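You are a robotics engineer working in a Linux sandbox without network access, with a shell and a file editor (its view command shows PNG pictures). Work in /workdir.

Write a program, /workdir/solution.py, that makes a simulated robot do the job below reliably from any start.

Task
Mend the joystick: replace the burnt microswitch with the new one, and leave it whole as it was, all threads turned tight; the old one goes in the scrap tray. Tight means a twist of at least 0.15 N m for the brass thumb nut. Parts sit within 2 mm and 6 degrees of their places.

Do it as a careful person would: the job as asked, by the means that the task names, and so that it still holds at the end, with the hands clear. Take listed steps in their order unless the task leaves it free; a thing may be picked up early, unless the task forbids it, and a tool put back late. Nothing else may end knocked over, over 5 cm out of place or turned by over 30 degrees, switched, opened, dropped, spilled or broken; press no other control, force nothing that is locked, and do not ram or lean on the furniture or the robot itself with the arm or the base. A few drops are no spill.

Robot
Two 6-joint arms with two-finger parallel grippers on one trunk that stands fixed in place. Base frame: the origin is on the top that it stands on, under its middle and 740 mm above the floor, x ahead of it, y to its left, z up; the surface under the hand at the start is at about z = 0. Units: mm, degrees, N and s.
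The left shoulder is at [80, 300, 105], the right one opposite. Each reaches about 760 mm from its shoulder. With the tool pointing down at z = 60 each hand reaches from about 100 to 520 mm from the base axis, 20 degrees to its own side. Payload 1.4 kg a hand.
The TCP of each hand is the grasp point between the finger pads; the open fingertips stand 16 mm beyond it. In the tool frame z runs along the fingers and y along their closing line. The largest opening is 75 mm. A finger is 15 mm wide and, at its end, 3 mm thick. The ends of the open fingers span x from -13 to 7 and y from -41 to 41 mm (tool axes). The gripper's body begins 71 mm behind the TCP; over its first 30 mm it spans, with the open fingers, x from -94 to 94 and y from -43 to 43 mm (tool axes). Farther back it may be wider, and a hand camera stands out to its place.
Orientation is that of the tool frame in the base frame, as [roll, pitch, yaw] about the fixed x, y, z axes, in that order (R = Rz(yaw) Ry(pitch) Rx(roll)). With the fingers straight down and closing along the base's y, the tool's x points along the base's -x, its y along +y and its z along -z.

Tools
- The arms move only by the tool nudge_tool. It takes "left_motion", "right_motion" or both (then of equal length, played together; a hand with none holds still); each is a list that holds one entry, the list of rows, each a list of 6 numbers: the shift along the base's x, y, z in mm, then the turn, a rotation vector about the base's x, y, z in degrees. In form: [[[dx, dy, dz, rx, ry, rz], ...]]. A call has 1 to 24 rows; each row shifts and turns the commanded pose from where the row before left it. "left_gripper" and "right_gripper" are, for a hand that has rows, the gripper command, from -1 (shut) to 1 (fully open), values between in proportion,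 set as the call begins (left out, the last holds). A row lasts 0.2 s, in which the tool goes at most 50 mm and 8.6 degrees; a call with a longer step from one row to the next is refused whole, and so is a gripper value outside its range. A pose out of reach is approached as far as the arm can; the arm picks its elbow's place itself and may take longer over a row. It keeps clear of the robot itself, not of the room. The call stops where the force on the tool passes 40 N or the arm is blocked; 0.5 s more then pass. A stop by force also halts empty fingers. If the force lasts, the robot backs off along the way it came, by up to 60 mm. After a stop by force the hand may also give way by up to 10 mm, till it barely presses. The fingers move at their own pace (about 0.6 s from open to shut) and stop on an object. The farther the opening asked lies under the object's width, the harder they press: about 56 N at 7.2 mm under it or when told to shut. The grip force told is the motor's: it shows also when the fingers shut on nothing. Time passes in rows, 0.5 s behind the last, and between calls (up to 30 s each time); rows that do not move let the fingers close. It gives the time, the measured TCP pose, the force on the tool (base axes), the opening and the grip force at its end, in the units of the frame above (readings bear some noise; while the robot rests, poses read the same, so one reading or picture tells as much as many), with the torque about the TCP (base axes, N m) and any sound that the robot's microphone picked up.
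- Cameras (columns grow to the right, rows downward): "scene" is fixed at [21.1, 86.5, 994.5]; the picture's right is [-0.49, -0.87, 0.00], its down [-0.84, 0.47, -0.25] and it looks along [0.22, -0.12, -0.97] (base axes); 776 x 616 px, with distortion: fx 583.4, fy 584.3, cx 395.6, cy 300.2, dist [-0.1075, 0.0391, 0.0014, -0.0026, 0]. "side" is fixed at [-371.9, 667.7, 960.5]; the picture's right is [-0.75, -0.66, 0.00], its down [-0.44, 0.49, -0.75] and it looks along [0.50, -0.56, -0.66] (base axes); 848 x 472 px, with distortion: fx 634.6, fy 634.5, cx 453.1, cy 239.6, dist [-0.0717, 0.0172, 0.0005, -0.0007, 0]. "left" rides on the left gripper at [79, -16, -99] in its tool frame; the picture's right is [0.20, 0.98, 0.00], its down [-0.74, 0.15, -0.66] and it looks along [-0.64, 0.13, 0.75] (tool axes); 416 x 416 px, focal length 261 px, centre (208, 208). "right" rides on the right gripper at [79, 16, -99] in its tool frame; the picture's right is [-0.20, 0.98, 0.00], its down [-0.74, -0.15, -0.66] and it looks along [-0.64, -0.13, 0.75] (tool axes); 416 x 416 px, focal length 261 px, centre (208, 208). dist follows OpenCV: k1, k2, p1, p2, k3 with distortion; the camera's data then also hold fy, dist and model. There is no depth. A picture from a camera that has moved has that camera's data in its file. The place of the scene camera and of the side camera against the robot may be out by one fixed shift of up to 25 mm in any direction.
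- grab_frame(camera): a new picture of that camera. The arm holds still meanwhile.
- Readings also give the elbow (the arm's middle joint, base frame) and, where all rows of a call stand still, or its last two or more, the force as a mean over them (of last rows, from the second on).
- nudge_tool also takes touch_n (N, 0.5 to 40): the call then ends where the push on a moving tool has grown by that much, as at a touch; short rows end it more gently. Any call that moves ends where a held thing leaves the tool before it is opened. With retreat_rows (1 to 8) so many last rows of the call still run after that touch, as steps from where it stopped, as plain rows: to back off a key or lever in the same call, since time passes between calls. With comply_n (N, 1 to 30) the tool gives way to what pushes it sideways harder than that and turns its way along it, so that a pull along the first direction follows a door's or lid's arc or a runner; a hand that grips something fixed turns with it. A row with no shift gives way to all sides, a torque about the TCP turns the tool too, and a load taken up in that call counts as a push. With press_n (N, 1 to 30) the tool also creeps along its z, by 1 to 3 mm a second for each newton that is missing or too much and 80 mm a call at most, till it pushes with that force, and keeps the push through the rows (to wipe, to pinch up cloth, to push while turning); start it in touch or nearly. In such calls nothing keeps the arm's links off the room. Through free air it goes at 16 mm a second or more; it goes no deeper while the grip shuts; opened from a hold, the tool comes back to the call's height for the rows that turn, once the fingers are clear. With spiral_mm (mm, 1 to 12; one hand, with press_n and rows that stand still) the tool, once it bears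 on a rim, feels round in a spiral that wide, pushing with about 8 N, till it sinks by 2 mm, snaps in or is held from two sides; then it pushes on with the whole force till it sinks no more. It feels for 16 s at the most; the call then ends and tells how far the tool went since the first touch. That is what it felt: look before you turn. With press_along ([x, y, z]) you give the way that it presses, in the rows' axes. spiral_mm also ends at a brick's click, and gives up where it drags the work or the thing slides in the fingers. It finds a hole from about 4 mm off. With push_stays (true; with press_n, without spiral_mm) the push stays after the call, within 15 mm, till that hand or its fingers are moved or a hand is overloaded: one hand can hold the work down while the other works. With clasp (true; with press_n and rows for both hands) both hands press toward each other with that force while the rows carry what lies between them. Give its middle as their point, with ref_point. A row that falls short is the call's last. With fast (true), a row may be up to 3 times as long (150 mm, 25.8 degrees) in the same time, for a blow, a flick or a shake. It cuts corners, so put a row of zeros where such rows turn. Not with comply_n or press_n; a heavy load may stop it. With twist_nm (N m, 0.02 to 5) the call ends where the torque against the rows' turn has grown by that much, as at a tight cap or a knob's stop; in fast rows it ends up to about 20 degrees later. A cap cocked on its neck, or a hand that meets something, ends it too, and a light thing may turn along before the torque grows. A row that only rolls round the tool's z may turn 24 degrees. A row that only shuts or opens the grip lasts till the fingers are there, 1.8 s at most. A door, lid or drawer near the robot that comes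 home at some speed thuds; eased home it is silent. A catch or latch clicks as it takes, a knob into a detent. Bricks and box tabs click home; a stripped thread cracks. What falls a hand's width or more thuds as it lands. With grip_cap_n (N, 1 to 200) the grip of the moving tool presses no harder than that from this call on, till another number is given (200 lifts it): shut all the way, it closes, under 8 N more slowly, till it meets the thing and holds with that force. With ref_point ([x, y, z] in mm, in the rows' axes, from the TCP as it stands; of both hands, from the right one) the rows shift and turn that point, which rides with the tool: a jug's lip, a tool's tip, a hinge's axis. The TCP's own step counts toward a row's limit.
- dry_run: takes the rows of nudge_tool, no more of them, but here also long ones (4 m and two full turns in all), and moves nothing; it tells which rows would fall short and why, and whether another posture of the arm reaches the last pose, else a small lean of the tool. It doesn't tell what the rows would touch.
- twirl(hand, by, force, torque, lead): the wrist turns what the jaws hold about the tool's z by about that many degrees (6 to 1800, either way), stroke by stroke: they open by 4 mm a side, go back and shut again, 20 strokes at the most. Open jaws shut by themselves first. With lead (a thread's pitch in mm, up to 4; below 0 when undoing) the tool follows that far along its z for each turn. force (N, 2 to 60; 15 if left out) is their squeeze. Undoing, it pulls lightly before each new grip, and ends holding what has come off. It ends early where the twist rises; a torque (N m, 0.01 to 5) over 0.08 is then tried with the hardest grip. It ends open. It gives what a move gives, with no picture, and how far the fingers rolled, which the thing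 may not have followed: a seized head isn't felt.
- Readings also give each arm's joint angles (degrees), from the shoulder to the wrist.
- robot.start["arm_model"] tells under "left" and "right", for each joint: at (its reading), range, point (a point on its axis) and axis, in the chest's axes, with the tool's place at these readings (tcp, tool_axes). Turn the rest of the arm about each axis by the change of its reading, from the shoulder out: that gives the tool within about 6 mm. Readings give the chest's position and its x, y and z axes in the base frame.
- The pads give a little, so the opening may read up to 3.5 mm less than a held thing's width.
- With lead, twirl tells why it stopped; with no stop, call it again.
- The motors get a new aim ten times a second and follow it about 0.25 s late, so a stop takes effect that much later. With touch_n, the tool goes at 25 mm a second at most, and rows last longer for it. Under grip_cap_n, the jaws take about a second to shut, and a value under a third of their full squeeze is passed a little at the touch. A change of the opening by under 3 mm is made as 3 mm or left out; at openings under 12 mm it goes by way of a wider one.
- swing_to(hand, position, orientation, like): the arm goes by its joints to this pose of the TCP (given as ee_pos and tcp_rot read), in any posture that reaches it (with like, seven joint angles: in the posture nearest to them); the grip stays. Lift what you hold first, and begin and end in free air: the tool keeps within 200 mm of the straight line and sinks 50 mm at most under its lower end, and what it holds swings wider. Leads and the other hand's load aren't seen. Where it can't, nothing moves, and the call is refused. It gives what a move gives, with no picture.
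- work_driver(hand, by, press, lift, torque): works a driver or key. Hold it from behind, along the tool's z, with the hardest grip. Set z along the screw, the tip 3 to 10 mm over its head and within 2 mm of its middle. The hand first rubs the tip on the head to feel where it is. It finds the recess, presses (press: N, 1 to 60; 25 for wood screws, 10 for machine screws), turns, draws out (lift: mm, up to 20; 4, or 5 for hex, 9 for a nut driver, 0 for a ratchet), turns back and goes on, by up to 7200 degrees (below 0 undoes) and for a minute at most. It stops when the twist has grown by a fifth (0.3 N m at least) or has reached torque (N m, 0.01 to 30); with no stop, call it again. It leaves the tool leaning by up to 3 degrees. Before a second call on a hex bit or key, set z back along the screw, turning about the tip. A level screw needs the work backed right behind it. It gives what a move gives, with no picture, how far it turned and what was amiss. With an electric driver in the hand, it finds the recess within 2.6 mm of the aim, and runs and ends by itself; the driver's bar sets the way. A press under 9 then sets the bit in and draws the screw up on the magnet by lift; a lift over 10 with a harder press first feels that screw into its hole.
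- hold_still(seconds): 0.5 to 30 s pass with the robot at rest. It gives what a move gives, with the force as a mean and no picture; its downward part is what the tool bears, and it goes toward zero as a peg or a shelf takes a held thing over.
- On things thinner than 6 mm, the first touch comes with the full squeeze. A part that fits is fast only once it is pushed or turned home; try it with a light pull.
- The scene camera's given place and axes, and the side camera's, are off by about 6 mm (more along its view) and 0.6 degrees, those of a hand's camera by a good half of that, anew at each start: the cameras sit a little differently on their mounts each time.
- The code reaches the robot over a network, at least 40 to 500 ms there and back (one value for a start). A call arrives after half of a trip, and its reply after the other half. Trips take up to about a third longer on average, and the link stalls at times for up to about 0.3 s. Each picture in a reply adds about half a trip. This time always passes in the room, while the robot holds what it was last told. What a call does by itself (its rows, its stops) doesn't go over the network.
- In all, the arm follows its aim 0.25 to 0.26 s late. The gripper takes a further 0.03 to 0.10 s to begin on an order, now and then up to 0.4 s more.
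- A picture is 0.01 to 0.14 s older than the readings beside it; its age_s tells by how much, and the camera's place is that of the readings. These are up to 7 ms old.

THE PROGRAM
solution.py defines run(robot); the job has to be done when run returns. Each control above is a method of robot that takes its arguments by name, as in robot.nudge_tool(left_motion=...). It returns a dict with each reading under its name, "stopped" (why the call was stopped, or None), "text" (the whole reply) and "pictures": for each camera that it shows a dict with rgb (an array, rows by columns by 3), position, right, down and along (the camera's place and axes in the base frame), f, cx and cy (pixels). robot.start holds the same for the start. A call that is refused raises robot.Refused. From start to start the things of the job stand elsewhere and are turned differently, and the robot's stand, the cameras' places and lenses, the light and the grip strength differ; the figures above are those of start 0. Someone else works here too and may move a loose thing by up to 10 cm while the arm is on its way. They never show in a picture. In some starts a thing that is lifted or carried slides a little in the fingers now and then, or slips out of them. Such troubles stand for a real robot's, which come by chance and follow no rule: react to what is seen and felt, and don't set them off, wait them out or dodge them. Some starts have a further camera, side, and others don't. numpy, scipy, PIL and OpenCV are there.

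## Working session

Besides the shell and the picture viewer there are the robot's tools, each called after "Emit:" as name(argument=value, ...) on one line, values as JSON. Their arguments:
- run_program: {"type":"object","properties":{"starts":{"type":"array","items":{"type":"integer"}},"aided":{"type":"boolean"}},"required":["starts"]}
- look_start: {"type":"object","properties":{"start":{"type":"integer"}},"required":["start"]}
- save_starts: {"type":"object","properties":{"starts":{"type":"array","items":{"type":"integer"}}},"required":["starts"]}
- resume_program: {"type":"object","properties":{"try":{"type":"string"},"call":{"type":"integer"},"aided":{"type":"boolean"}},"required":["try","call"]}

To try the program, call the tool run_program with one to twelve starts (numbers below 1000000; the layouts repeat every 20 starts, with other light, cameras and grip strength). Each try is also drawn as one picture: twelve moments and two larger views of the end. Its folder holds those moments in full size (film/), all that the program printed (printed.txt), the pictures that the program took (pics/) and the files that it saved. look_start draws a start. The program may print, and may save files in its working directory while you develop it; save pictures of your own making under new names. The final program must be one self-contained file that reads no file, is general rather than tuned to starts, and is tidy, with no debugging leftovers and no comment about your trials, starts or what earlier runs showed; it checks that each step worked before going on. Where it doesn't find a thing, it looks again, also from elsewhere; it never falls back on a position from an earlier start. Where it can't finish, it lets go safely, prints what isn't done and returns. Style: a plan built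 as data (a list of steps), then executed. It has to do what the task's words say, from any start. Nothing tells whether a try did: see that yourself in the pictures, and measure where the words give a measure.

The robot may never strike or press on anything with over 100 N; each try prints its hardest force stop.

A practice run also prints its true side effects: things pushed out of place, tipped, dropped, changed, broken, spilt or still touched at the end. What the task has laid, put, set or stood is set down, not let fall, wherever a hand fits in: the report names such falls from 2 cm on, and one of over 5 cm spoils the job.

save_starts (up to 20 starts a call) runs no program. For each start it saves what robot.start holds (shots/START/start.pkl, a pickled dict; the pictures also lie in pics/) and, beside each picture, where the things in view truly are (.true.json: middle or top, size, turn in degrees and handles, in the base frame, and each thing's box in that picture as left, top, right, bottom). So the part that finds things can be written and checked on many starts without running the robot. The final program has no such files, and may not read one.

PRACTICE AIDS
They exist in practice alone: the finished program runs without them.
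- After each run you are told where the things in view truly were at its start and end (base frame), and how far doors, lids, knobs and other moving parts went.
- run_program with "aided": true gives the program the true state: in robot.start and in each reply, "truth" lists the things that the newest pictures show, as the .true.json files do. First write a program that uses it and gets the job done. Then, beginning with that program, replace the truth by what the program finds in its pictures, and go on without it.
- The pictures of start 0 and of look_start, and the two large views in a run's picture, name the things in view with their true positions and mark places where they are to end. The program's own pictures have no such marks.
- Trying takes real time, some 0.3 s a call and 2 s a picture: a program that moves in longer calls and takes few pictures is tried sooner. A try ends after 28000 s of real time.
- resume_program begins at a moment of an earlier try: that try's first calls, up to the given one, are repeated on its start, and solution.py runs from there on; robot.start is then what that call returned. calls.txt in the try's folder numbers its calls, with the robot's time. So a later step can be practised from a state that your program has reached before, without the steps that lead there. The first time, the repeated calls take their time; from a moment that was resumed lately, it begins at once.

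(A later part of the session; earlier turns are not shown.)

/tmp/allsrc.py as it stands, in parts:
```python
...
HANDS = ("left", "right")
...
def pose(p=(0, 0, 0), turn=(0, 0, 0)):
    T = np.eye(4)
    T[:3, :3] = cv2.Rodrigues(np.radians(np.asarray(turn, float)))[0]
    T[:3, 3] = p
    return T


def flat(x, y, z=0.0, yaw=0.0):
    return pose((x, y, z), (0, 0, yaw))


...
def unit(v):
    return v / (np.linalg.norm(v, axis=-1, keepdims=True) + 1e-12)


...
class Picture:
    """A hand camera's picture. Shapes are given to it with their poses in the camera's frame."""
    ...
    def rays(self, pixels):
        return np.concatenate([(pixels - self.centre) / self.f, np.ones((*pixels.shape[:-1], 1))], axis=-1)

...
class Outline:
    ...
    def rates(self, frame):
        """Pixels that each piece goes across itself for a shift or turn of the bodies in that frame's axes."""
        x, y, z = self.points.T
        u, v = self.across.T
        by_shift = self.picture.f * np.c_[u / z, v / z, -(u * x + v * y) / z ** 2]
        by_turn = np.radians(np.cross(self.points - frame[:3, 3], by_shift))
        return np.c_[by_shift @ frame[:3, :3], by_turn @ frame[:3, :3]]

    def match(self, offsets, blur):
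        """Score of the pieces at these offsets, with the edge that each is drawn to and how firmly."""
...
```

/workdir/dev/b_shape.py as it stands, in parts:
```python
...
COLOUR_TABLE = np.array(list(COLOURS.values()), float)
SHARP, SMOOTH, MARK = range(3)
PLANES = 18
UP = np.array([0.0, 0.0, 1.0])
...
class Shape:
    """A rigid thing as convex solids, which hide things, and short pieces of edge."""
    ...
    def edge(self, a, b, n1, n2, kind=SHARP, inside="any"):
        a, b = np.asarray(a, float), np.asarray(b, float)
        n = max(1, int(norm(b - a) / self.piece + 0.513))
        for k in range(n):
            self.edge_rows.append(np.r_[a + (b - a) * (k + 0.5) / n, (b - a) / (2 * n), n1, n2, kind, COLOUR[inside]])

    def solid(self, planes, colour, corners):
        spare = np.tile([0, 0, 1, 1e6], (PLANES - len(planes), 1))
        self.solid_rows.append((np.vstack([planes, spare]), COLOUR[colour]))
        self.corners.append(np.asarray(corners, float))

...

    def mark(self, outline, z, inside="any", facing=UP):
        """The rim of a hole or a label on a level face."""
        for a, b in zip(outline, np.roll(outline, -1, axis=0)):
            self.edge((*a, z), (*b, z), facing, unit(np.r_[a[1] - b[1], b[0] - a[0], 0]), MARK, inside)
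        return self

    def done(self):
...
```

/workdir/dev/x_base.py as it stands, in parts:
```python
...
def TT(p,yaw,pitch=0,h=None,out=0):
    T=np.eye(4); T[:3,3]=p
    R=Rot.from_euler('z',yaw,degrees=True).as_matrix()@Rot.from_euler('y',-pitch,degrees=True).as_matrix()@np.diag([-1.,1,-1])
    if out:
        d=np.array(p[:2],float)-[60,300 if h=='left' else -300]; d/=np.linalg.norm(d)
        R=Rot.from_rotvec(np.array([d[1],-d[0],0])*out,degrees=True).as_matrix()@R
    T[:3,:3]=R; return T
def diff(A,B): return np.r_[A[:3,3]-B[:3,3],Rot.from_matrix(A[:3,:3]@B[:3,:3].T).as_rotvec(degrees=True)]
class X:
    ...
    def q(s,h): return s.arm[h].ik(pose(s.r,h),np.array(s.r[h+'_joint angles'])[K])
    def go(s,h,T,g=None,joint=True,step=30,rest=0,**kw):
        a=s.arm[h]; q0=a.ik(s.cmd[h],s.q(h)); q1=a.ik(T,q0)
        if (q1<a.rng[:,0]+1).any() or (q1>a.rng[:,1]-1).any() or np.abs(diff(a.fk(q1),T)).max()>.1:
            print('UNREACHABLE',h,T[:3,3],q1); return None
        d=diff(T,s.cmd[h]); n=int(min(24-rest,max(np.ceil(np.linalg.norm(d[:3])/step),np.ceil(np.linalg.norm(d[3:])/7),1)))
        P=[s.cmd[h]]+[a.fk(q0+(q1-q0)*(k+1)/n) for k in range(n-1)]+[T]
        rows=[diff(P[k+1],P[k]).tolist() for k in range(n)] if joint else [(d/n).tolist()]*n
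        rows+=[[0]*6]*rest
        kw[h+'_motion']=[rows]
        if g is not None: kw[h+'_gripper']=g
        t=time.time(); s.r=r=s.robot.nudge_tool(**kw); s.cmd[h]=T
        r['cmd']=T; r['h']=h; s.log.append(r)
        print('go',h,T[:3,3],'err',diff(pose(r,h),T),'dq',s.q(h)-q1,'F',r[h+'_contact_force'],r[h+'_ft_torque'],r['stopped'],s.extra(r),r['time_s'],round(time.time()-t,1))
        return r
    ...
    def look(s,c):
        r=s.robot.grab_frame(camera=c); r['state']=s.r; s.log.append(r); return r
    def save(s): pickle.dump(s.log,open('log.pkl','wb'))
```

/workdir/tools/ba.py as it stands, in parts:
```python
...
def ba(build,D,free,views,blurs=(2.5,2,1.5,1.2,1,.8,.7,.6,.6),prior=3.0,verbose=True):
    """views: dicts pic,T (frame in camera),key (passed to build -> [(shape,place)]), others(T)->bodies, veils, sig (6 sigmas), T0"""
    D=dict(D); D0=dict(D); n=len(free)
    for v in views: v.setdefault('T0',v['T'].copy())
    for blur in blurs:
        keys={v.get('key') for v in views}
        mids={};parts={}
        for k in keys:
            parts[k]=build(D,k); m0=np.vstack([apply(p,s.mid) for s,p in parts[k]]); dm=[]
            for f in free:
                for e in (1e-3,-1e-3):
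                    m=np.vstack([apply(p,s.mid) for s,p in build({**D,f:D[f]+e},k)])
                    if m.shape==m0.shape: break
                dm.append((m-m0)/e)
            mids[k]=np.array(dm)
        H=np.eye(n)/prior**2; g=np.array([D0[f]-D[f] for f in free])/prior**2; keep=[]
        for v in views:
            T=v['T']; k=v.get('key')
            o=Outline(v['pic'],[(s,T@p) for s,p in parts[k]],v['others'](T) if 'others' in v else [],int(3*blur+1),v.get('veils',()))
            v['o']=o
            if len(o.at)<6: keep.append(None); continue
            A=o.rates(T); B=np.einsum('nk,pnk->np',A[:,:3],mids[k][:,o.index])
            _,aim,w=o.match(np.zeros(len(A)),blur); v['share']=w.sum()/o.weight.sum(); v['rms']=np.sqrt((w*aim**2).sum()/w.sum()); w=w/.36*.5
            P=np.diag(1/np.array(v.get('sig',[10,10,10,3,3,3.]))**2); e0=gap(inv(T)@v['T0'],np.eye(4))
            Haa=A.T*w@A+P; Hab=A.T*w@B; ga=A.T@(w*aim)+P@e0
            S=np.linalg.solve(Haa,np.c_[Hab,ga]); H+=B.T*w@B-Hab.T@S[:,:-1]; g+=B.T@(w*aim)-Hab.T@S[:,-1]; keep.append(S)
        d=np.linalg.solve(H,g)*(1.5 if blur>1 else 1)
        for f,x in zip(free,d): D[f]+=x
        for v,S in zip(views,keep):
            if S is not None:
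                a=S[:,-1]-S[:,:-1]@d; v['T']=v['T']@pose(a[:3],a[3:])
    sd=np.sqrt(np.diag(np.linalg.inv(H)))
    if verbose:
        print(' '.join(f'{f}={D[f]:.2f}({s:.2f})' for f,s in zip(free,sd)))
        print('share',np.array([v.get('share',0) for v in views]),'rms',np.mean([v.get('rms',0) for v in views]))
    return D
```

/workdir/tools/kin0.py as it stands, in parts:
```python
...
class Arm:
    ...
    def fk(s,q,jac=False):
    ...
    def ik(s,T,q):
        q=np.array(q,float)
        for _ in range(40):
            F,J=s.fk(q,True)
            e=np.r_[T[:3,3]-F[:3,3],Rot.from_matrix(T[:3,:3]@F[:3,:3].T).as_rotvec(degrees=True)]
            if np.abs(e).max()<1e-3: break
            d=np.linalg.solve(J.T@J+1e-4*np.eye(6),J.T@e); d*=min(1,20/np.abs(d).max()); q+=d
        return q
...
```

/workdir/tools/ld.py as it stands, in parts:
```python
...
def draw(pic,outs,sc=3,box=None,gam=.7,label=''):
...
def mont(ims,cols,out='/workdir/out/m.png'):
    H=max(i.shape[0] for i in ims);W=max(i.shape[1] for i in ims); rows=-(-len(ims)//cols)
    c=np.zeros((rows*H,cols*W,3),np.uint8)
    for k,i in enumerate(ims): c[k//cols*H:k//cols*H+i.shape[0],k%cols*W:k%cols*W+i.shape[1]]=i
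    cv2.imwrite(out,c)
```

View /workdir/out/m.png

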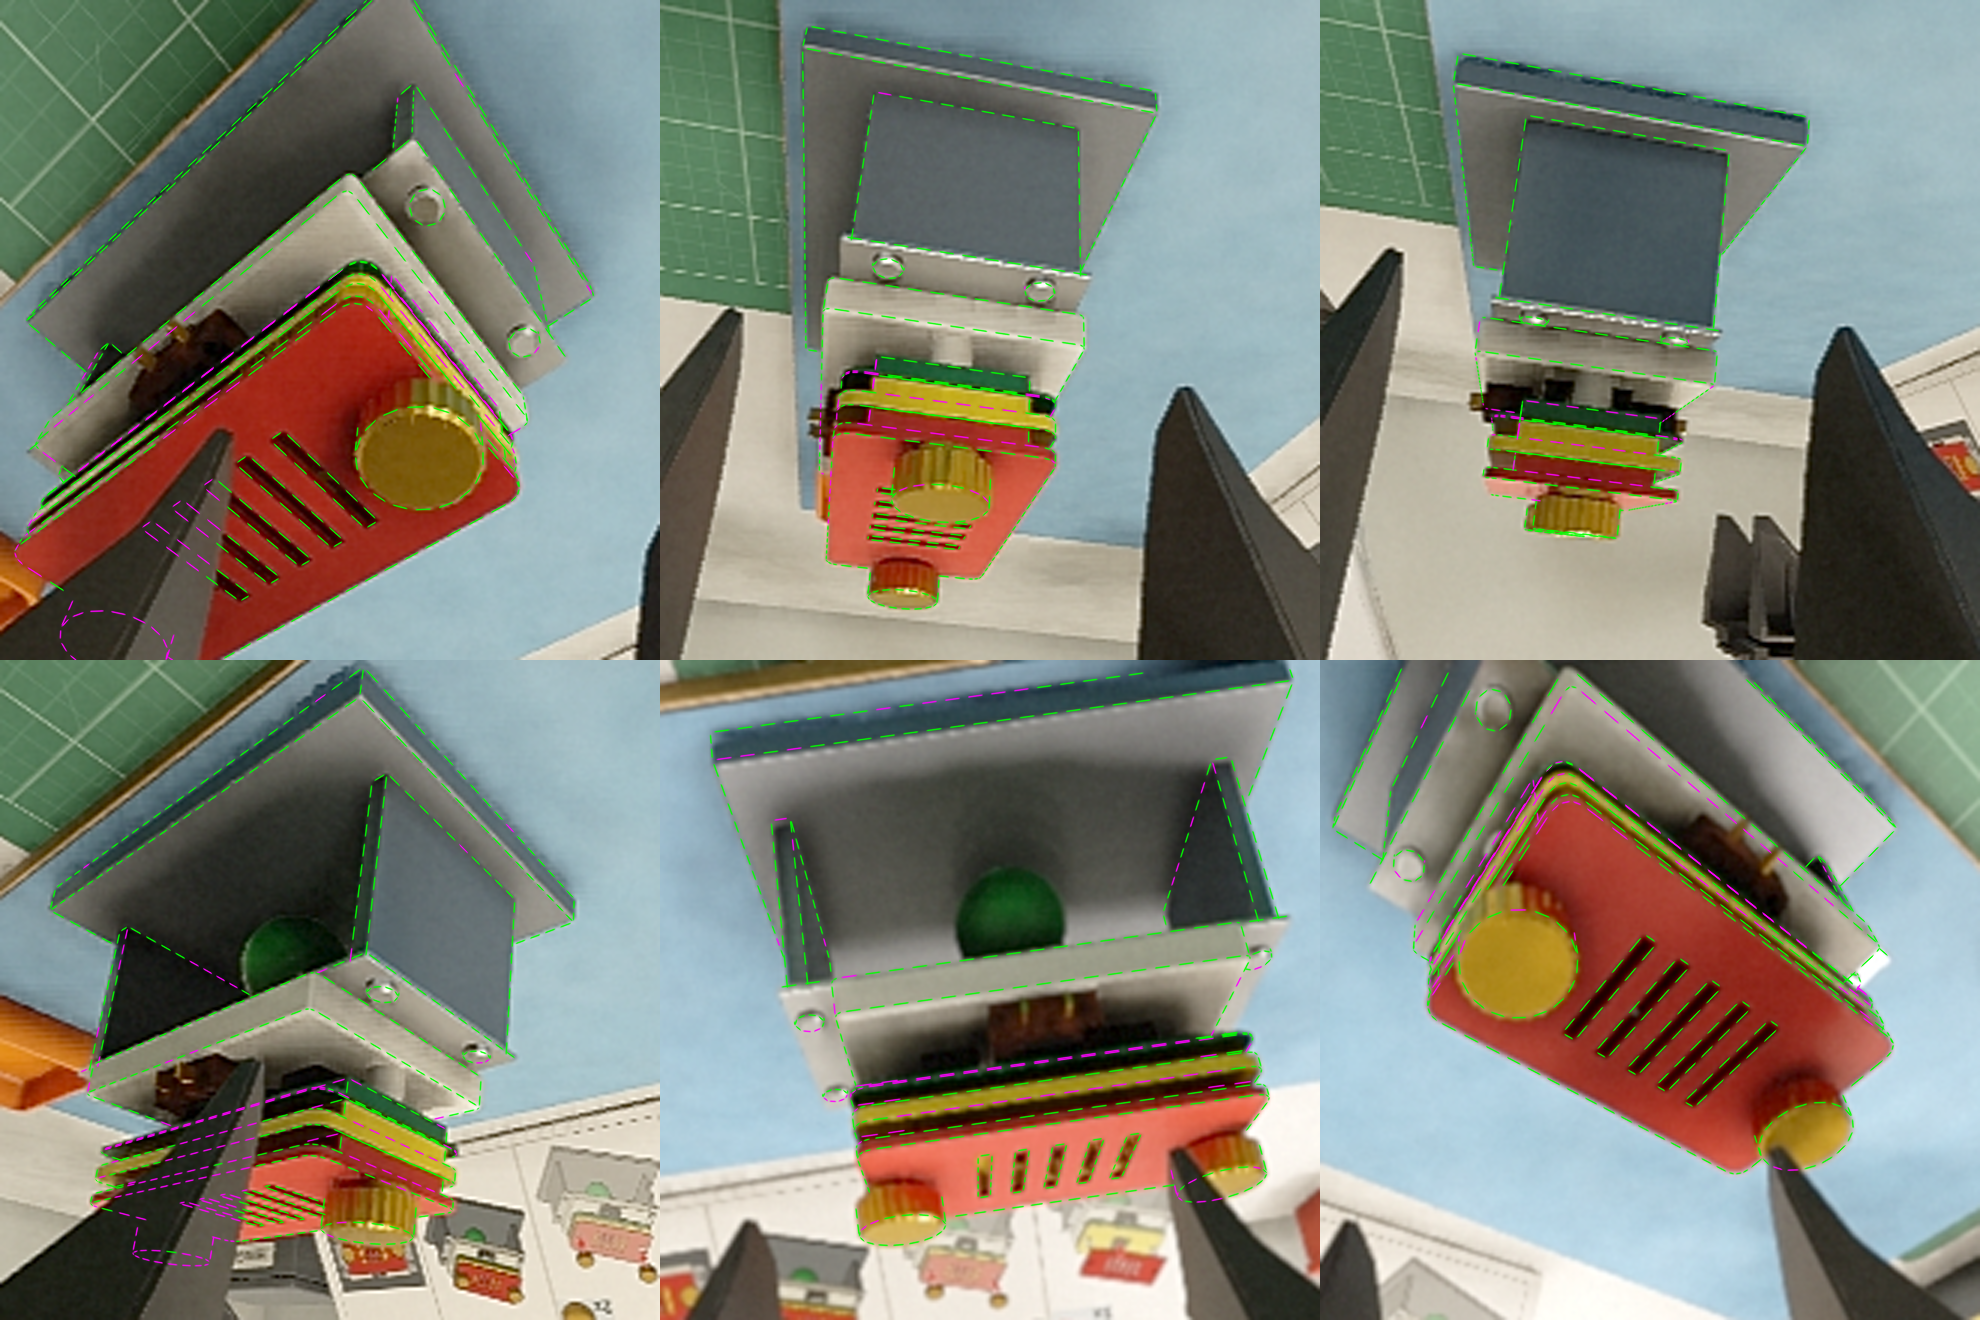

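```bash
cd /workdir; cat dev/x_base.py > solution.py; sed -i "s/^        print('go'/        if 0: print('go'/" solution.py; cat >> solution.py <<'E'
def run(robot):
    x=X(robot)
    import json
    tr=robot.start.get('truth') or json.load(open('/workdir/shots/0/pics/000_scene.true.json'))['things']
    c=np.array([t['centre'] for t in tr if t['name']=='dust guard'][0]); x.log.append({'c':c,'start':robot.start})
    rng=np.random.default_rng(1)
    for h,sg in (('left',1),('right',-1)):
        home=x.cmd[h].copy()
        for g in (0.5,-0.35,-1,1):
            x.go(h,home,g,rest=4); x.look(h)
        a=x.arm[h]
        x.go(h,TT([330,sg*270,200],-sg*20,0,h,20)); up=x.cmd[h].copy()
        n=0
        for k in range(3000):
            p=c+[rng.uniform(-70,60),rng.uniform(-90,90),0]; p[2]=rng.uniform(165,215)
            T=TT(p,-sg*rng.uniform(-40,150),rng.uniform(-5,25),h,rng.uniform(0,20))
            u=T[:3,:3].T@(c-[0,0,20]-p)-[79,-sg*16,-99]; z=u@[-.644,sg*.133,.754]; uu=u@[sg*.203,.979,0]/z*261; vv=u@[-.738,sg*.153,-.657]/z*261
            if abs(uu)>50 or not -150<vv<-30: continue
            q0=a.ik(x.cmd[h],x.q(h)); q1=a.ik(T,q0)
            if (q1<a.rng[:,0]+3).any() or (q1>a.rng[:,1]-3).any() or np.abs(diff(a.fk(q1),T)).max()>.1 or np.abs(q1-q0).max()>90: continue
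            P=[a.fk(q0+(q1-q0)*t) for t in np.linspace(0,1,10)]
            if min((F@[0,s*41,16,1])[2] for F in P for s in (1,-1))<147: continue
            x.go(h,T,rest=1); x.look(h); n+=1
            if n%4==0:
                for d in ([3,3,3],[-6,-6,0]):
                    T=T.copy(); T[:3,3]+=d; x.go(h,T,rest=1); x.look(h)
            if n==12: break
        q0=a.ik(x.cmd[h],x.q(h)); x.go(h,up)
    x.save()
E
time python3 tools/mock.py
```

```text
real	0m0.806s
user	0m0.937s
sys	0m0.048s
```

Emit:
run_program(starts=[1,2,7,10], aided=true)

```text
start 1: the program ran to its end; ended at 107 s after 92 calls; force stops 0; side effects: none; picture: runs/005_start1/film.png
truly, at the start (base frame, mm): microswitch middle [83.0, 51.0, 5.0], turned 141.0 degrees; microswitch middle [198.0, -34.0, 93.0], turned 0.0 degrees; link board middle [198.0, -60.0, 101.0], turned -90.0 degrees; gate plate middle [198.0, -60.0, 109.0], turned -90.0 degrees; dust guard middle [198.0, -60.0, 118.0], turned -90.0 degrees; brass thumb nut middle [198.0, -15.0, 128.0], turned -90.0 degrees; brass thumb nut middle [198.0, -105.0, 128.0], turned -90.0 degrees; burnt microswitch middle [172.0, -60.0, 93.0], turned 90.0 degrees; scrap tray top [188.0, -186.0, 14.0], turned 4.0 degrees; duster middle [249.0, 385.0, 23.0], its own corners [[237.0, 473.0, 25.0], [230.0, 387.0, 5.0], [210.0, 329.0, 10.0], [328.0, 386.0, 6.0]], 19% lying open; rag tub middle [240.0, 385.0, 20.0], turned -90.0 degrees; fuses case middle [617.0, 292.0, 32.0], turned -92.0 degrees; scrap tray middle [188.0, -186.0, 21.0], turned 4.0 degrees; joystick leaflet middle [564.0, -85.0, 133.0], turned -90.0 degrees; springs case middle [610.0, 460.0, 32.0], turned -87.0 degrees; joystick kit board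 middle [270.0, -60.0, 5.0], turned -90.0 degrees
truly, at the end (base frame, mm): microswitch middle [83.0, 51.0, 5.0], turned 141.0 degrees; microswitch middle [198.0, -34.0, 93.0], turned 0.0 degrees; link board middle [198.0, -60.0, 101.0], turned -90.0 degrees; gate plate middle [198.0, -60.0, 109.0], turned -90.0 degrees; dust guard middle [198.0, -60.0, 118.0], turned -90.0 degrees; brass thumb nut middle [198.0, -15.0, 128.0], turned -90.0 degrees; brass thumb nut middle [198.0, -105.0, 128.0], turned -90.0 degrees; burnt microswitch middle [172.0, -60.0, 93.0], turned 90.0 degrees; scrap tray top [188.0, -186.0, 14.0], turned 4.0 degrees; duster middle [249.0, 385.0, 23.0], its own corners [[237.0, 473.0, 25.0], [230.0, 387.0, 5.0], [210.0, 329.0, 10.0], [328.0, 386.0, 6.0]], 19% lying open; rag tub middle [240.0, 385.0, 20.0], turned -90.0 degrees; scrap tray middle [188.0, -186.0, 21.0], turned 4.0 degrees; arcade joystick middle [198.0, -60.0, 70.0], turned -90.0 degrees; joystick kit board middle [270.0, -60.0, 5.0], turned -90.0 degrees; joystick leaflet middle [564.0, -85.0, 133.0], turned -90.0 degrees; fuses case middle [617.0, 292.0, 32.0], turned -92.0 degrees

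start 2: the program ran to its end; ended at 96 s after 92 calls; force stops 0; side effects: none; picture: runs/005_start2/film.png
truly, at the start (base frame, mm): microswitch middle [83.0, 101.0, 5.0], turned -78.0 degrees; link board middle [248.0, 90.0, 101.0], turned -90.0 degrees; gate plate middle [248.0, 90.0, 109.0], turned -90.0 degrees; dust guard middle [248.0, 90.0, 118.0], turned -90.0 degrees; brass thumb nut middle [248.0, 135.0, 128.0], turned -90.0 degrees; brass thumb nut middle [248.0, 45.0, 128.0], turned -90.0 degrees; burnt microswitch middle [222.0, 90.0, 93.0], turned 90.0 degrees; scrap tray top [240.0, -125.0, 14.0], turned -90.0 degrees; joystick kit board middle [320.0, 90.0, 5.0], turned -90.0 degrees; scrap tray middle [240.0, -125.0, 21.0], turned -90.0 degrees; arcade joystick middle [248.0, 90.0, 70.0], turned -90.0 degrees; duster middle [299.0, 535.0, 23.0], its own corners [[287.0, 623.0, 25.0], [280.0, 537.0, 5.0], [260.0, 479.0, 10.0], [378.0, 536.0, 6.0]], 19% lying open; rag tub middle [290.0, 535.0, 20.0], turned -90.0 degrees; hinges case middle [657.0, -415.0, 32.0], turned -95.0 degrees; fuses case middle [667.0, 442.0, 32.0], turned -92.0 degrees; joystick leaflet middle [580.0, 27.0, 133.0], turned -92.0 degrees
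truly, at the end (base frame, mm): microswitch middle [83.0, 101.0, 5.0], turned -78.0 degrees; microswitch middle [274.0, 90.0, 93.0], turned -90.0 degrees; link board middle [248.0, 90.0, 101.0], turned -90.0 degrees; gate plate middle [248.0, 90.0, 109.0], turned -90.0 degrees; dust guard middle [248.0, 90.0, 118.0], turned -90.0 degrees; brass thumb nut middle [248.0, 135.0, 128.0], turned -90.0 degrees; brass thumb nut middle [248.0, 45.0, 128.0], turned -90.0 degrees; burnt microswitch middle [222.0, 90.0, 93.0], turned 90.0 degrees; scrap tray top [240.0, -125.0, 14.0], turned -90.0 degrees; scrap tray middle [240.0, -125.0, 21.0], turned -90.0 degrees; arcade joystick middle [248.0, 90.0, 70.0], turned -90.0 degrees; joystick kit board middle [320.0, 90.0, 5.0], turned -90.0 degrees; duster middle [299.0, 535.0, 23.0], its own corners [[287.0, 623.0, 25.0], [280.0, 537.0, 5.0], [260.0, 479.0, 10.0], [378.0, 536.0, 6.0]], 19% lying open; rag tub middle [290.0, 535.0, 20.0], turned -90.0 degrees; joystick leaflet middle [580.0, 27.0, 133.0], turned -92.0 degrees; hinges case middle [657.0, -415.0, 32.0], turned -95.0 degrees

start 7: the program ran to its end; ended at 115 s after 92 calls; force stops 0; side effects: none; picture: runs/005_start7/film.png
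truly, at the start (base frame, mm): microswitch middle [279.0, 169.0, 15.0], turned 33.0 degrees; microswitch middle [274.0, -10.0, 93.0], turned -90.0 degrees; link board middle [248.0, -10.0, 101.0], turned -90.0 degrees; gate plate middle [248.0, -10.0, 109.0], turned -90.0 degrees; dust guard middle [248.0, -10.0, 118.0], turned -90.0 degrees; brass thumb nut middle [248.0, 35.0, 128.0], turned -90.0 degrees; brass thumb nut middle [248.0, -55.0, 128.0], turned -90.0 degrees; burnt microswitch middle [222.0, -10.0, 93.0], turned 90.0 degrees; scrap tray top [240.0, -225.0, 14.0], turned -90.0 degrees; duster middle [299.0, 435.0, 23.0], its own corners [[287.0, 523.0, 25.0], [280.0, 437.0, 5.0], [260.0, 379.0, 10.0], [378.0, 436.0, 6.0]], 19% lying open; scrap tray middle [240.0, -225.0, 21.0], turned -90.0 degrees; rag tub middle [290.0, 435.0, 20.0], turned -90.0 degrees; fuses case middle [667.0, 342.0, 32.0], turned -92.0 degrees; joystick kit board middle [320.0, -10.0, 5.0], turned -90.0 degrees; joystick leaflet middle [614.0, -44.0, 133.0], turned -92.0 degrees; arcade joystick middle [248.0, -10.0, 70.0], turned -90.0 degrees
truly, at the end (base frame, mm): microswitch middle [279.0, 169.0, 15.0], turned 33.0 degrees; microswitch middle [274.0, -10.0, 93.0], turned -90.0 degrees; link board middle [248.0, -10.0, 101.0], turned -90.0 degrees; gate plate middle [248.0, -10.0, 109.0], turned -90.0 degrees; dust guard middle [248.0, -10.0, 118.0], turned -90.0 degrees; brass thumb nut middle [248.0, 35.0, 128.0], turned -90.0 degrees; brass thumb nut middle [248.0, -55.0, 128.0], turned -90.0 degrees; burnt microswitch middle [222.0, -10.0, 93.0], turned 90.0 degrees; scrap tray top [240.0, -225.0, 14.0], turned -90.0 degrees; scrap tray middle [240.0, -225.0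, 21.0], turned -90.0 degrees; duster middle [299.0, 435.0, 23.0], its own corners [[287.0, 523.0, 25.0], [280.0, 437.0, 5.0], [260.0, 379.0, 10.0], [378.0, 436.0, 6.0]], 19% lying open; rag tub middle [290.0, 435.0, 20.0], turned -90.0 degrees; arcade joystick middle [248.0, -10.0, 70.0], turned -90.0 degrees; joystick kit board middle [320.0, -10.0, 5.0], turned -90.0 degrees; joystick leaflet middle [614.0, -44.0, 133.0], turned -92.0 degrees; fuses case middle [667.0, 342.0, 32.0], turned -92.0 degrees

start 10: the program ran to its end; ended at 95 s after 92 calls; force stops 0; side effects: none; picture: runs/005_start10/film.png
truly, at the start (base frame, mm): microswitch middle [279.0, 128.0, 15.0], turned 99.0 degrees; link board middle [248.0, -10.0, 101.0], turned -90.0 degrees; gate plate middle [248.0, -10.0, 109.0], turned -90.0 degrees; dust guard middle [248.0, -10.0, 118.0], turned -90.0 degrees; brass thumb nut middle [248.0, 35.0, 128.0], turned -90.0 degrees; brass thumb nut middle [248.0, -55.0, 128.0], turned -90.0 degrees; burnt microswitch middle [222.0, -10.0, 93.0], turned 90.0 degrees; scrap tray top [240.0, -225.0, 14.0], turned -90.0 degrees; duster middle [299.0, 435.0, 23.0], its own corners [[287.0, 523.0, 25.0], [280.0, 437.0, 5.0], [260.0, 379.0, 10.0], [378.0, 436.0, 6.0]], 19% lying open; scrap tray middle [240.0, -225.0, 21.0], turned -90.0 degrees; rag tub middle [290.0, 435.0, 20.0], turned -90.0 degrees; fuses case middle [667.0, 342.0, 32.0], turned -92.0 degrees; joystick leaflet middle [596.0, -49.0, 133.0], turned -90.0 degrees; joystick kit board middle [320.0, -10.0, 5.0], turned -90.0 degrees; arcade joystick middle [248.0, -10.0, 70.0], turned -90.0 degrees; springs case middle [660.0, 510.0, 32.0], turned -87.0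 degrees
truly, at the end (base frame, mm): microswitch middle [279.0, 128.0, 15.0], turned 99.0 degrees; microswitch middle [274.0, -10.0, 93.0], turned -90.0 degrees; link board middle [248.0, -10.0, 101.0], turned -90.0 degrees; gate plate middle [248.0, -10.0, 109.0], turned -90.0 degrees; dust guard middle [248.0, -10.0, 118.0], turned -90.0 degrees; brass thumb nut middle [248.0, 35.0, 128.0], turned -90.0 degrees; brass thumb nut middle [248.0, -55.0, 128.0], turned -90.0 degrees; burnt microswitch middle [222.0, -10.0, 93.0], turned 90.0 degrees; scrap tray top [240.0, -225.0, 14.0], turned -90.0 degrees; scrap tray middle [240.0, -225.0, 21.0], turned -90.0 degrees; duster middle [299.0, 435.0, 23.0], its own corners [[287.0, 523.0, 25.0], [280.0, 437.0, 5.0], [260.0, 379.0, 10.0], [378.0, 436.0, 6.0]], 19% lying open; rag tub middle [290.0, 435.0, 20.0], turned -90.0 degrees; arcade joystick middle [248.0, -10.0, 70.0], turned -90.0 degrees; joystick kit board middle [320.0, -10.0, 5.0], turned -90.0 degrees; joystick leaflet middle [596.0, -49.0, 133.0], turned -90.0 degrees; fuses case middle [667.0, 342.0, 32.0], turned -92.0 degrees
```

```bash
ls /workdir/runs; cd /workdir; for d in runs/00[5-9]*; do tail -1 $d/calls.txt; stat -c %y $d/solution.py $d/log.pkl; done
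```

```text
002_start0
003_start0
004_start0
005_start1
005_start10
005_start2
005_start7
92 107.1 s nudge_tool
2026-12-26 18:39:54.688548975 +0000
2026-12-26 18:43:01.060105441 +0000
92 94.5 s nudge_tool
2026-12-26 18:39:56.152817442 +0000
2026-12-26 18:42:42.212104646 +0000
92 95.8 s nudge_tool
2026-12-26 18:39:56.928645157 +0000
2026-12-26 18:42:47.604104873 +0000
92 114.8 s nudge_tool
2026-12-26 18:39:55.955645081 +0000
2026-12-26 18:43:07.796105725 +0000
```

```bash
cd /workdir; python3 - <<'E'
s=open('dev/b_shape.py').read()
s=s.replace('''    def mark(self''','''    def loft(self, rings, colour):
        """A body through rings of four corners each, anticlockwise, from the lowest to the highest."""
        for k, (low, high) in enumerate(zip(rings, rings[1:])):
            out = unit(np.cross(np.roll(low, -1, axis=0) - low, high - low))
            for i in range(4):
                self.edge(low[i], high[i], out[i], out[i - 1])
                if k == len(rings) - 2:
                    self.edge(high[i], high[(i + 1) % 4], out[i], UP)
            ends = [[0, 0, 1, high[0, 2]], [0, 0, -1, -low[0, 2]]]
            self.solid(np.vstack([ends, np.c_[out, np.sum(out * low, axis=1)]]), colour, np.vstack([low, high]))
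        return self

    def mark(self''')
open('dev/b_shape.py','w').write(s)
s=open('tools/ba.py').read()
s=s.replace("""        for v in views:
            T=v['T']; k""","""        G={}
        for iv,v in enumerate(views):
            T=v['T']; k""")
a=s.index("            if len(o.at)<6"); b=s.index("    sd=np.sqrt")
s=s[:a]+'''            if len(o.at)<6: continue
            A=o.rates(T); B=np.einsum('nk,pnk->np',A[:,:3],mids[k][:,o.index])
            if v.get('nocrease'): o.weight=o.weight*(o.colours[0]!=o.colours[1])+1e-9
            _,aim,w=o.match(np.zeros(len(A)),blur); v['share']=w.sum()/o.weight.sum(); v['rms']=np.sqrt((w*aim**2).sum()/w.sum()); w=w/.36*.5
            P=np.diag(1/np.array(v.get('sig',[10,10,10,3,3,3.]))**2); e0=gap(inv(T)@v['T0'],np.eye(4))
            q=G.setdefault(v.get('group',iv),dict(Haa=P.copy(),Hab=0,ga=P@e0,views=[]))
            q['Haa']+=A.T*w@A; q['Hab']=q['Hab']+A.T*w@B; q['ga']+=A.T@(w*aim); q['views'].append(v); H+=B.T*w@B; g+=B.T@(w*aim)
        for q in G.values():
            q['S']=S=np.linalg.solve(q['Haa'],np.c_[q['Hab'],q['ga']]); H-=q['Hab'].T@S[:,:-1]; g-=q['Hab'].T@S[:,-1]
        d=np.linalg.solve(H,g)*(1.5 if blur>1 else 1)
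        for f,x in zip(free,d): D[f]+=x
        for q in G.values():
            a=q['S'][:,-1]-q['S'][:,:-1]@d
            for v in q['views']: v['T']=v['T']@pose(a[:3],a[3:])
'''+s[b:]
open('tools/ba.py','w').write(s)
E
cat > tools/fing.py <<'E'
import sys,time; sys.path.insert(0,'/workdir/tools')
from ba import *
import functools
def mount(h):
    sg=1 if h=='left' else -1
    M=np.eye(4); M[:3,:3]=Rotation.from_matrix(np.array([[sg*.203,.979,0],[-.738,sg*.153,-.657],[-.644,sg*.133,.754]]).T).as_matrix(); M[:3,3]=[79.15,-16.4*sg,-99.3]; return M
D={}
for k,r in enumerate([(-45,-45,17,1.5,18),(-25,-26,13,1,11.5),(-2,-14,9,.3,4.5),(14.5,-7,6,0,2),(16,-6,5,0,1.4)]):
    for n,v in zip('z a b i o'.split(),r): D[n+str(k)]=float(v)
@functools.lru_cache(200)
def _b(items):
    D=dict(items); out=[]
    for sg in (1,-1):
        rings=[]
        for k in range(5):
            z,a,b,i,o=(D[n+str(k)] for n in 'zabio'); y0,y1=sorted((sg*i,sg*o))
            rings.append(np.array([(b,y1,z),(a,y1,z),(a,y0,z),(b,y0,z)]))
        out.append(Shape(4).loft(rings,'black').done())
    return out
def build(D,w):
    a,b=_b(tuple(D.items())); return [(a,flat(0,w/2)),(b,flat(0,-w/2))]
views=[]
for s in (1,2,7,10):
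    L=pickle.load(open(f'/workdir/runs/005_start{s}/log.pkl','rb'))
    for h in HANDS:
        for r in [r for r in L if 'state' in r and h in r['pictures']][:4]:
            views.append(dict(pic=Picture(r['pictures'][h]),T=inv(mount(h)),key=round(max(0,r['state'][h+'_grip_width']),1),group=(s,h),sig=[2,2,2,.25,.25,.25],nocrease=1,h=h))
n0=len(views)
for s in range(20):
    d=pickle.load(open(f'/workdir/shots/{s}/start.pkl','rb'))
    if s in (1,2,7,10): continue
    for h in HANDS: views.append(dict(pic=Picture(d['pictures'][h]),T=inv(mount(h)),key=75.,group=(s,h),sig=[2,2,2,.25,.25,.25],nocrease=1,h=h))
print([v['key'] for v in views[:8]])
free=[k for k in D if k not in ('z0','z1','z3','i3','i4')]
for rnd in range(2):
    for v in views:
        v['T0']=inv(mount(v['h']))
    for g in {v['group'] for v in views}:
        vs=[v for v in views if v['group']==g]; v=vs[-1]
        f=fit(v['pic'],build(D,75.),v['T0'],np.diag([2.5,2.5,2.5,.25,.25,.25])**2)
        for v in vs: v['T']=f.T
    D=ba(build,D,free,views,blurs=(5,4,3,3,2,2,1.5,1.2,1,.8,.6,.6)[rnd*4:],prior=6)
E=np.array([gap(inv(v['T']),mount(v['h'])) for v in views[3:n0:4]+views[n0:]])
print(E[0::2].mean(0),E[1::2].mean(0),E.std(0),np.abs(E).max(0))
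pickle.dump((D,{v['group']:inv(v['T']) for v in views}),open('/workdir/out/fing.pkl','wb'))
mont([draw(v['pic'],[v['o']],2.5,(80,140,260,170)) for v in views[0:4]+views[12:14]],3)
E
time python3 tools/fing.py
```

```text
[56.0, 24.0, 0, 74.7, 56.0, 24.0, 0, 74.7]
a0=-52.39(0.49) b0=7.35(0.35) i0=2.19(0.07) o0=17.37(0.18) a1=-33.82(0.41) b1=8.04(0.33) i1=0.80(0.05) o1=7.66(0.08) z2=3.28(0.34) a2=-9.67(0.43) b2=6.33(0.33) i2=-0.31(0.05) o2=2.92(0.09) a3=10.10(0.54) b3=7.54(0.46) o3=0.04(0.24) z4=-1.19(0.21) a4=-16.19(0.38) b4=-0.54(1.91) o4=13.82(0.43)
share [0.8  0.77 0.56 0.8  0.83 0.8  0.63 0.8  0.84 0.77 0.66 0.8  0.83 0.82 0.6  0.81 0.82 0.76 0.63 0.79 0.83 0.81 0.65 0.82 0.82 0.69 0.55 0.78 0.82 0.73 0.64 0.8  0.81 0.8  0.82 0.81 0.81 0.81 0.82 0.81 0.81 0.81 0.84
 0.81 0.81 0.82 0.82 0.8  0.8  0.82 0.82 0.83 0.82 0.8  0.81 0.81 0.81 0.78 0.8  0.81 0.82 0.8  0.81 0.81] rms 0.4879983362110427
a0=-52.16(0.50) b0=7.15(0.35) i0=2.19(0.07) o0=17.38(0.19) a1=-33.59(0.41) b1=8.02(0.33) i1=0.76(0.05) o1=7.55(0.07) z2=3.86(0.27) a2=-7.98(0.40) b2=6.32(0.33) i2=-0.48(0.05) o2=2.71(0.08) a3=14.68(0.49) b3=9.17(0.50) o3=-0.12(0.07) z4=-3.81(0.41) a4=-20.90(0.81) b4=-18.13(0.66) o4=14.56(0.36)
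share [0.79 0.73 0.61 0.79 0.8  0.76 0.64 0.79 0.82 0.76 0.64 0.79 0.82 0.79 0.67 0.8  0.82 0.74 0.63 0.77 0.83 0.77 0.68 0.8  0.81 0.66 0.59 0.78 0.82 0.7  0.62 0.79 0.8  0.79 0.81 0.79 0.81 0.8  0.8  0.8  0.81 0.8  0.83
 0.79 0.8  0.81 0.81 0.8  0.8  0.8  0.81 0.82 0.8  0.79 0.8  0.79 0.8  0.78 0.79 0.8  0.8  0.79 0.8  0.81] rms 0.5151021461951067
[ 0.18  0.33 -5.94  0.06  0.03  0.11] [-0.08 -0.78 -5.77 -0.09 -0.01 -0.1 ] [2.87 2.16 3.37 0.16 0.09 0.19] [ 5.97  5.91 11.24  0.34  0.23  0.66]
real	0m9.098s
user	0m11.312s
sys	0m0.356s
```

View /workdir/out/m.png

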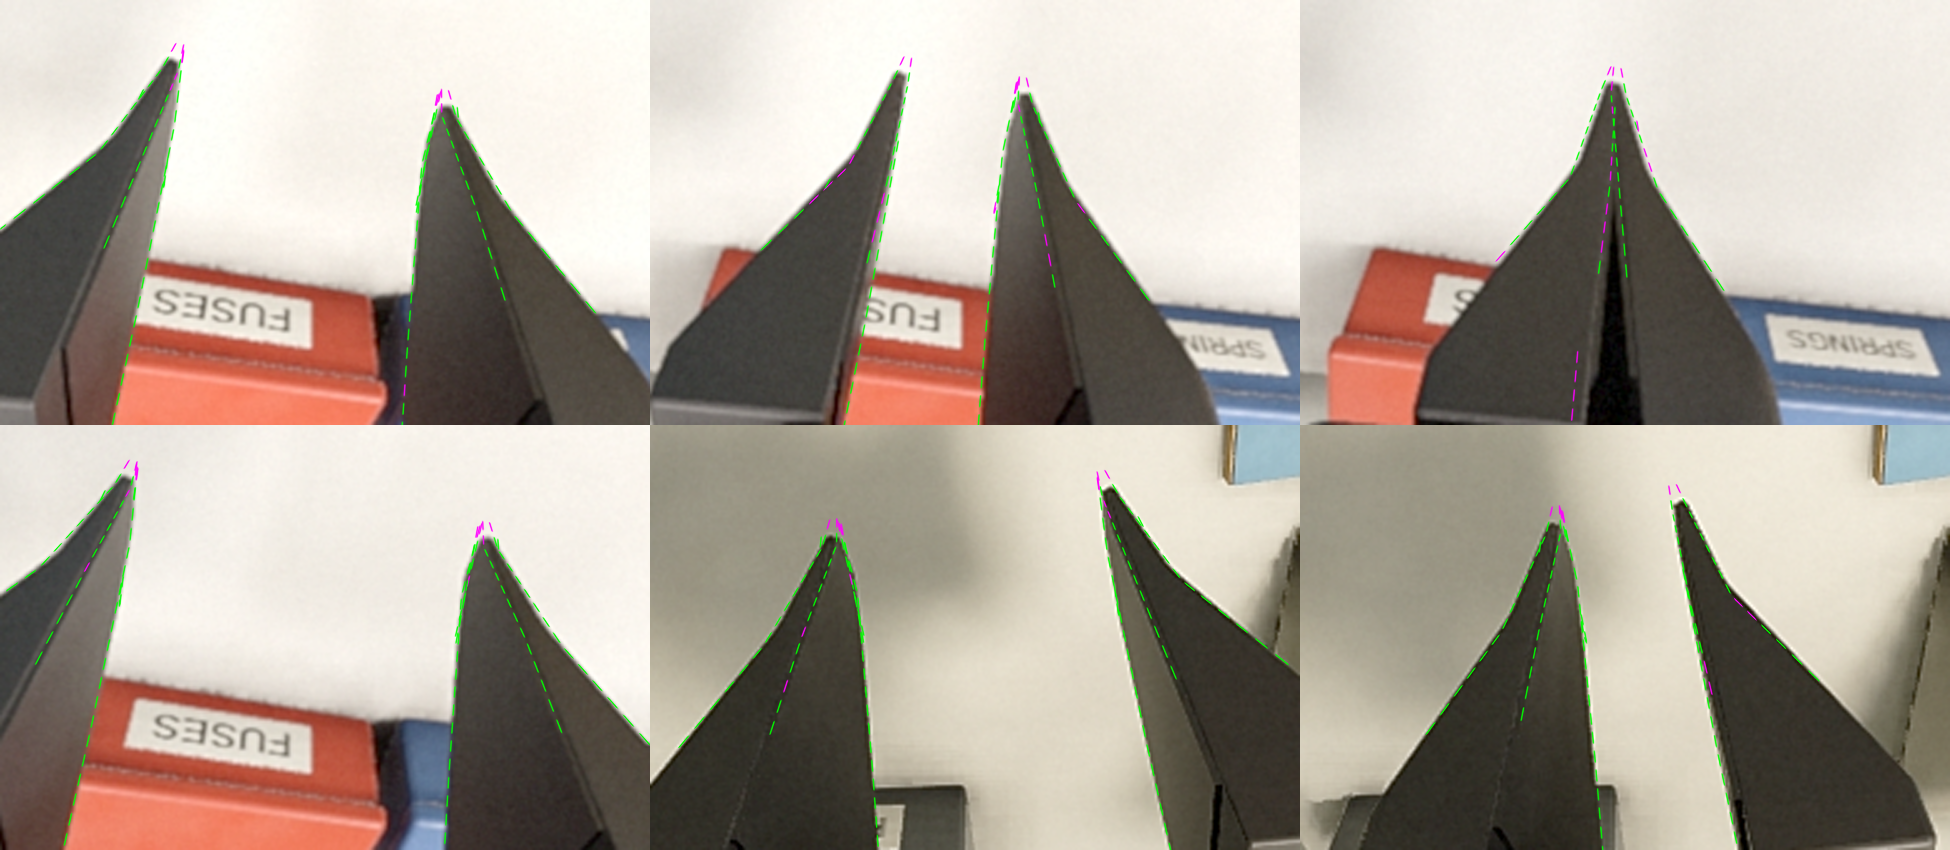

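```bash
cd /workdir; cat > tools/fing0.py <<'E'
import sys; sys.path.insert(0,'/workdir/tools')
from ld import *
def mount(h):
    sg=1 if h=='left' else -1
    M=np.eye(4); M[:3,:3]=Rotation.from_matrix(np.array([[sg*.203,.979,0],[-.738,sg*.153,-.657],[-.644,sg*.133,.754]]).T).as_matrix(); M[:3,3]=[79.15,-16.4*sg,-99.3]; return M
out=[];acc={}
for s in range(20):
    d=pickle.load(open(f'/workdir/shots/{s}/start.pkl','rb'))
    for h in HANDS:
        pic=Picture(d['pictures'][h]); g=pic.rgb.max(2)
        if h=='right': g=g[:,::-1]
        G=cv2.resize(g,None,fx=4,fy=4,interpolation=cv2.INTER_CUBIC)
        lo=np.median(g[270:290,300:320]); 
        n,lab=cv2.connectedComponents((G<lo*1.5+.1).astype(np.uint8)); row=[]
        for (u,v) in ((100,230),(295,260)):
            m=lab==lab[v*4,u*4]; m[:145*4]=0; m[:,:100*4]=0; m[:,320*4:]=0
            if u<200: m[:,200*4:]=0
            else: m[:,:200*4]=0
            ys,xs=np.nonzero(m); k=ys<=ys.min()+4; row+=[(xs[k].mean()+.5)/4-.5,ys.min()/4-.5]
        out.append(row)
out=np.array(out); ok=(out[:,1]>147)&(np.abs(out[:,3]-out[:,1]-26)<4); print(ok.sum(),out[ok].mean(0),out[ok].std(0))
M=mount('left'); m=out[ok].mean(0)
def back(px,y):
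    r=M[:3,:3]@pic.rays(np.array(px,float)); return M[:3,3]+r*(y-M[1,3])/r[1]
for y in (37.5,38.3,39): print(back(m[:2],-y),back(m[2:],y))
o=m[2:]-[284.5,188.5]
for p in [(275,203),(271,240),(268,290),(266,335)]: print('pad far edge',back(p+o,37.5))
for p in [(285,189),(310,248),(339,315)]: print('pad near edge',back(p+o,37.5))
E
python3 tools/fing0.py
```

```text
37 [132.38 159.45 280.59 185.12] [5.06 3.99 4.96 3.64]
[ 11.76 -37.5    4.87] [ 7.66 37.5  11.38]
[  9.2  -38.3    8.81] [ 6.6  38.3  13.02]
[  6.97 -39.    12.27] [ 5.67 39.   14.46]
pad far edge [-4.74 37.5  14.2 ]
pad far edge [-18.78  37.5   -1.27]
pad far edge [-34.04  37.5  -23.11]
pad far edge [-45.74  37.5  -41.49]
pad near edge [ 7.91 37.5  10.6 ]
pad near edge [ 10.2   37.5  -31.55]
pad near edge [ 12.    37.5  -59.98]
```

```bash
cd /workdir; python3 - <<'E'
s=open('tools/fing.py').read()
s=s.replace("[(-45,-45,17,1.5,18),(-25,-26,13,1,11.5),(-2,-14,9,.3,4.5),(14.5,-7,6,0,2),(16,-6,5,0,1.4)]","[(-48,-52,11,1.8,20),(-25,-35.5,9.5,.8,10.5),(-4,-20.5,8,0,3.8),(14.5,-5,6.5,0,2.2)]")
s=s.replace("range(5)","range(4)").replace("('z0','z1','z3','i3','i4')","('z0','z1','b0','b1','b2')")
s=s.replace("blurs=(5,4,3,3,2,2,1.5,1.2,1,.8,.6,.6)[rnd*4:],prior=6","blurs=(2,2,1.5,1.2,1,.8,.6,.6),prior=2").replace("range(2)","range(3)").replace("sig=[2,2,2,.25,.25,.25]","sig=[2,2,2,.3,.3,.3]")
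s=s.replace("    D=ba(build","    m=np.mean([gap(inv(v['T']),mount(v['h']))[:3] for v in views[3:n0:4]+views[n0:]],0); print('mean',m)\n    D=ba(build")
open('tools/fing.py','w').write(s)
s=open('dev/b_shape.py').read()
s=s.replace("self.edge(high[i], high[(i + 1) % 4], out[i], UP)","for a, b in zip(*(lambda p: (p[:-1], p[1:]))(np.linspace(high[i], high[(i + 1) % 4], 2))):\n                        self.edge(a, b, out[i], UP)") if 0 else s
open('dev/b_shape.py','w').write(s)
E
python3 tools/fing.py | grep -v '^ \|share'
```

```text
[56.0, 24.0, 0, 74.7, 56.0, 24.0, 0, 74.7]
mean [ 2.1  -0.27  0.97]
a0=-57.59(0.54) i0=2.55(0.09) o0=19.52(0.13) a1=-38.00(0.38) i1=1.45(0.06) o1=11.20(0.13) z2=-11.33(0.37) a2=-25.41(0.35) i2=0.45(0.05) o2=7.12(0.08) z3=14.31(0.34) a3=-3.65(0.21) b3=8.16(0.14) i3=-0.16(0.05) o3=2.49(0.07)
mean [ 2.38 -0.23  0.43]
a0=-58.10(0.55) i0=2.62(0.09) o0=19.51(0.13) a1=-38.04(0.38) i1=1.46(0.06) o1=11.21(0.13) z2=-11.63(0.37) a2=-25.85(0.34) i2=0.48(0.05) o2=7.20(0.08) z3=14.37(0.34) a3=-3.68(0.21) b3=8.13(0.14) i3=-0.15(0.05) o3=2.49(0.07)
mean [ 2.36 -0.23  0.47]
a0=-58.14(0.55) i0=2.63(0.09) o0=19.51(0.13) a1=-38.04(0.38) i1=1.46(0.06) o1=11.21(0.13) z2=-11.64(0.37) a2=-25.87(0.34) i2=0.49(0.05) o2=7.21(0.08) z3=14.38(0.34) a3=-3.69(0.21) b3=8.13(0.14) i3=-0.15(0.05) o3=2.49(0.07)
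[ 2.53  0.48  0.44  0.22 -0.11  0.12] [ 2.26 -0.97  0.59 -0.26 -0.14 -0.12] [2.84 2.2  3.4  0.29 0.14 0.21] [8.04 5.59 6.96 0.56 0.42 0.68]
```

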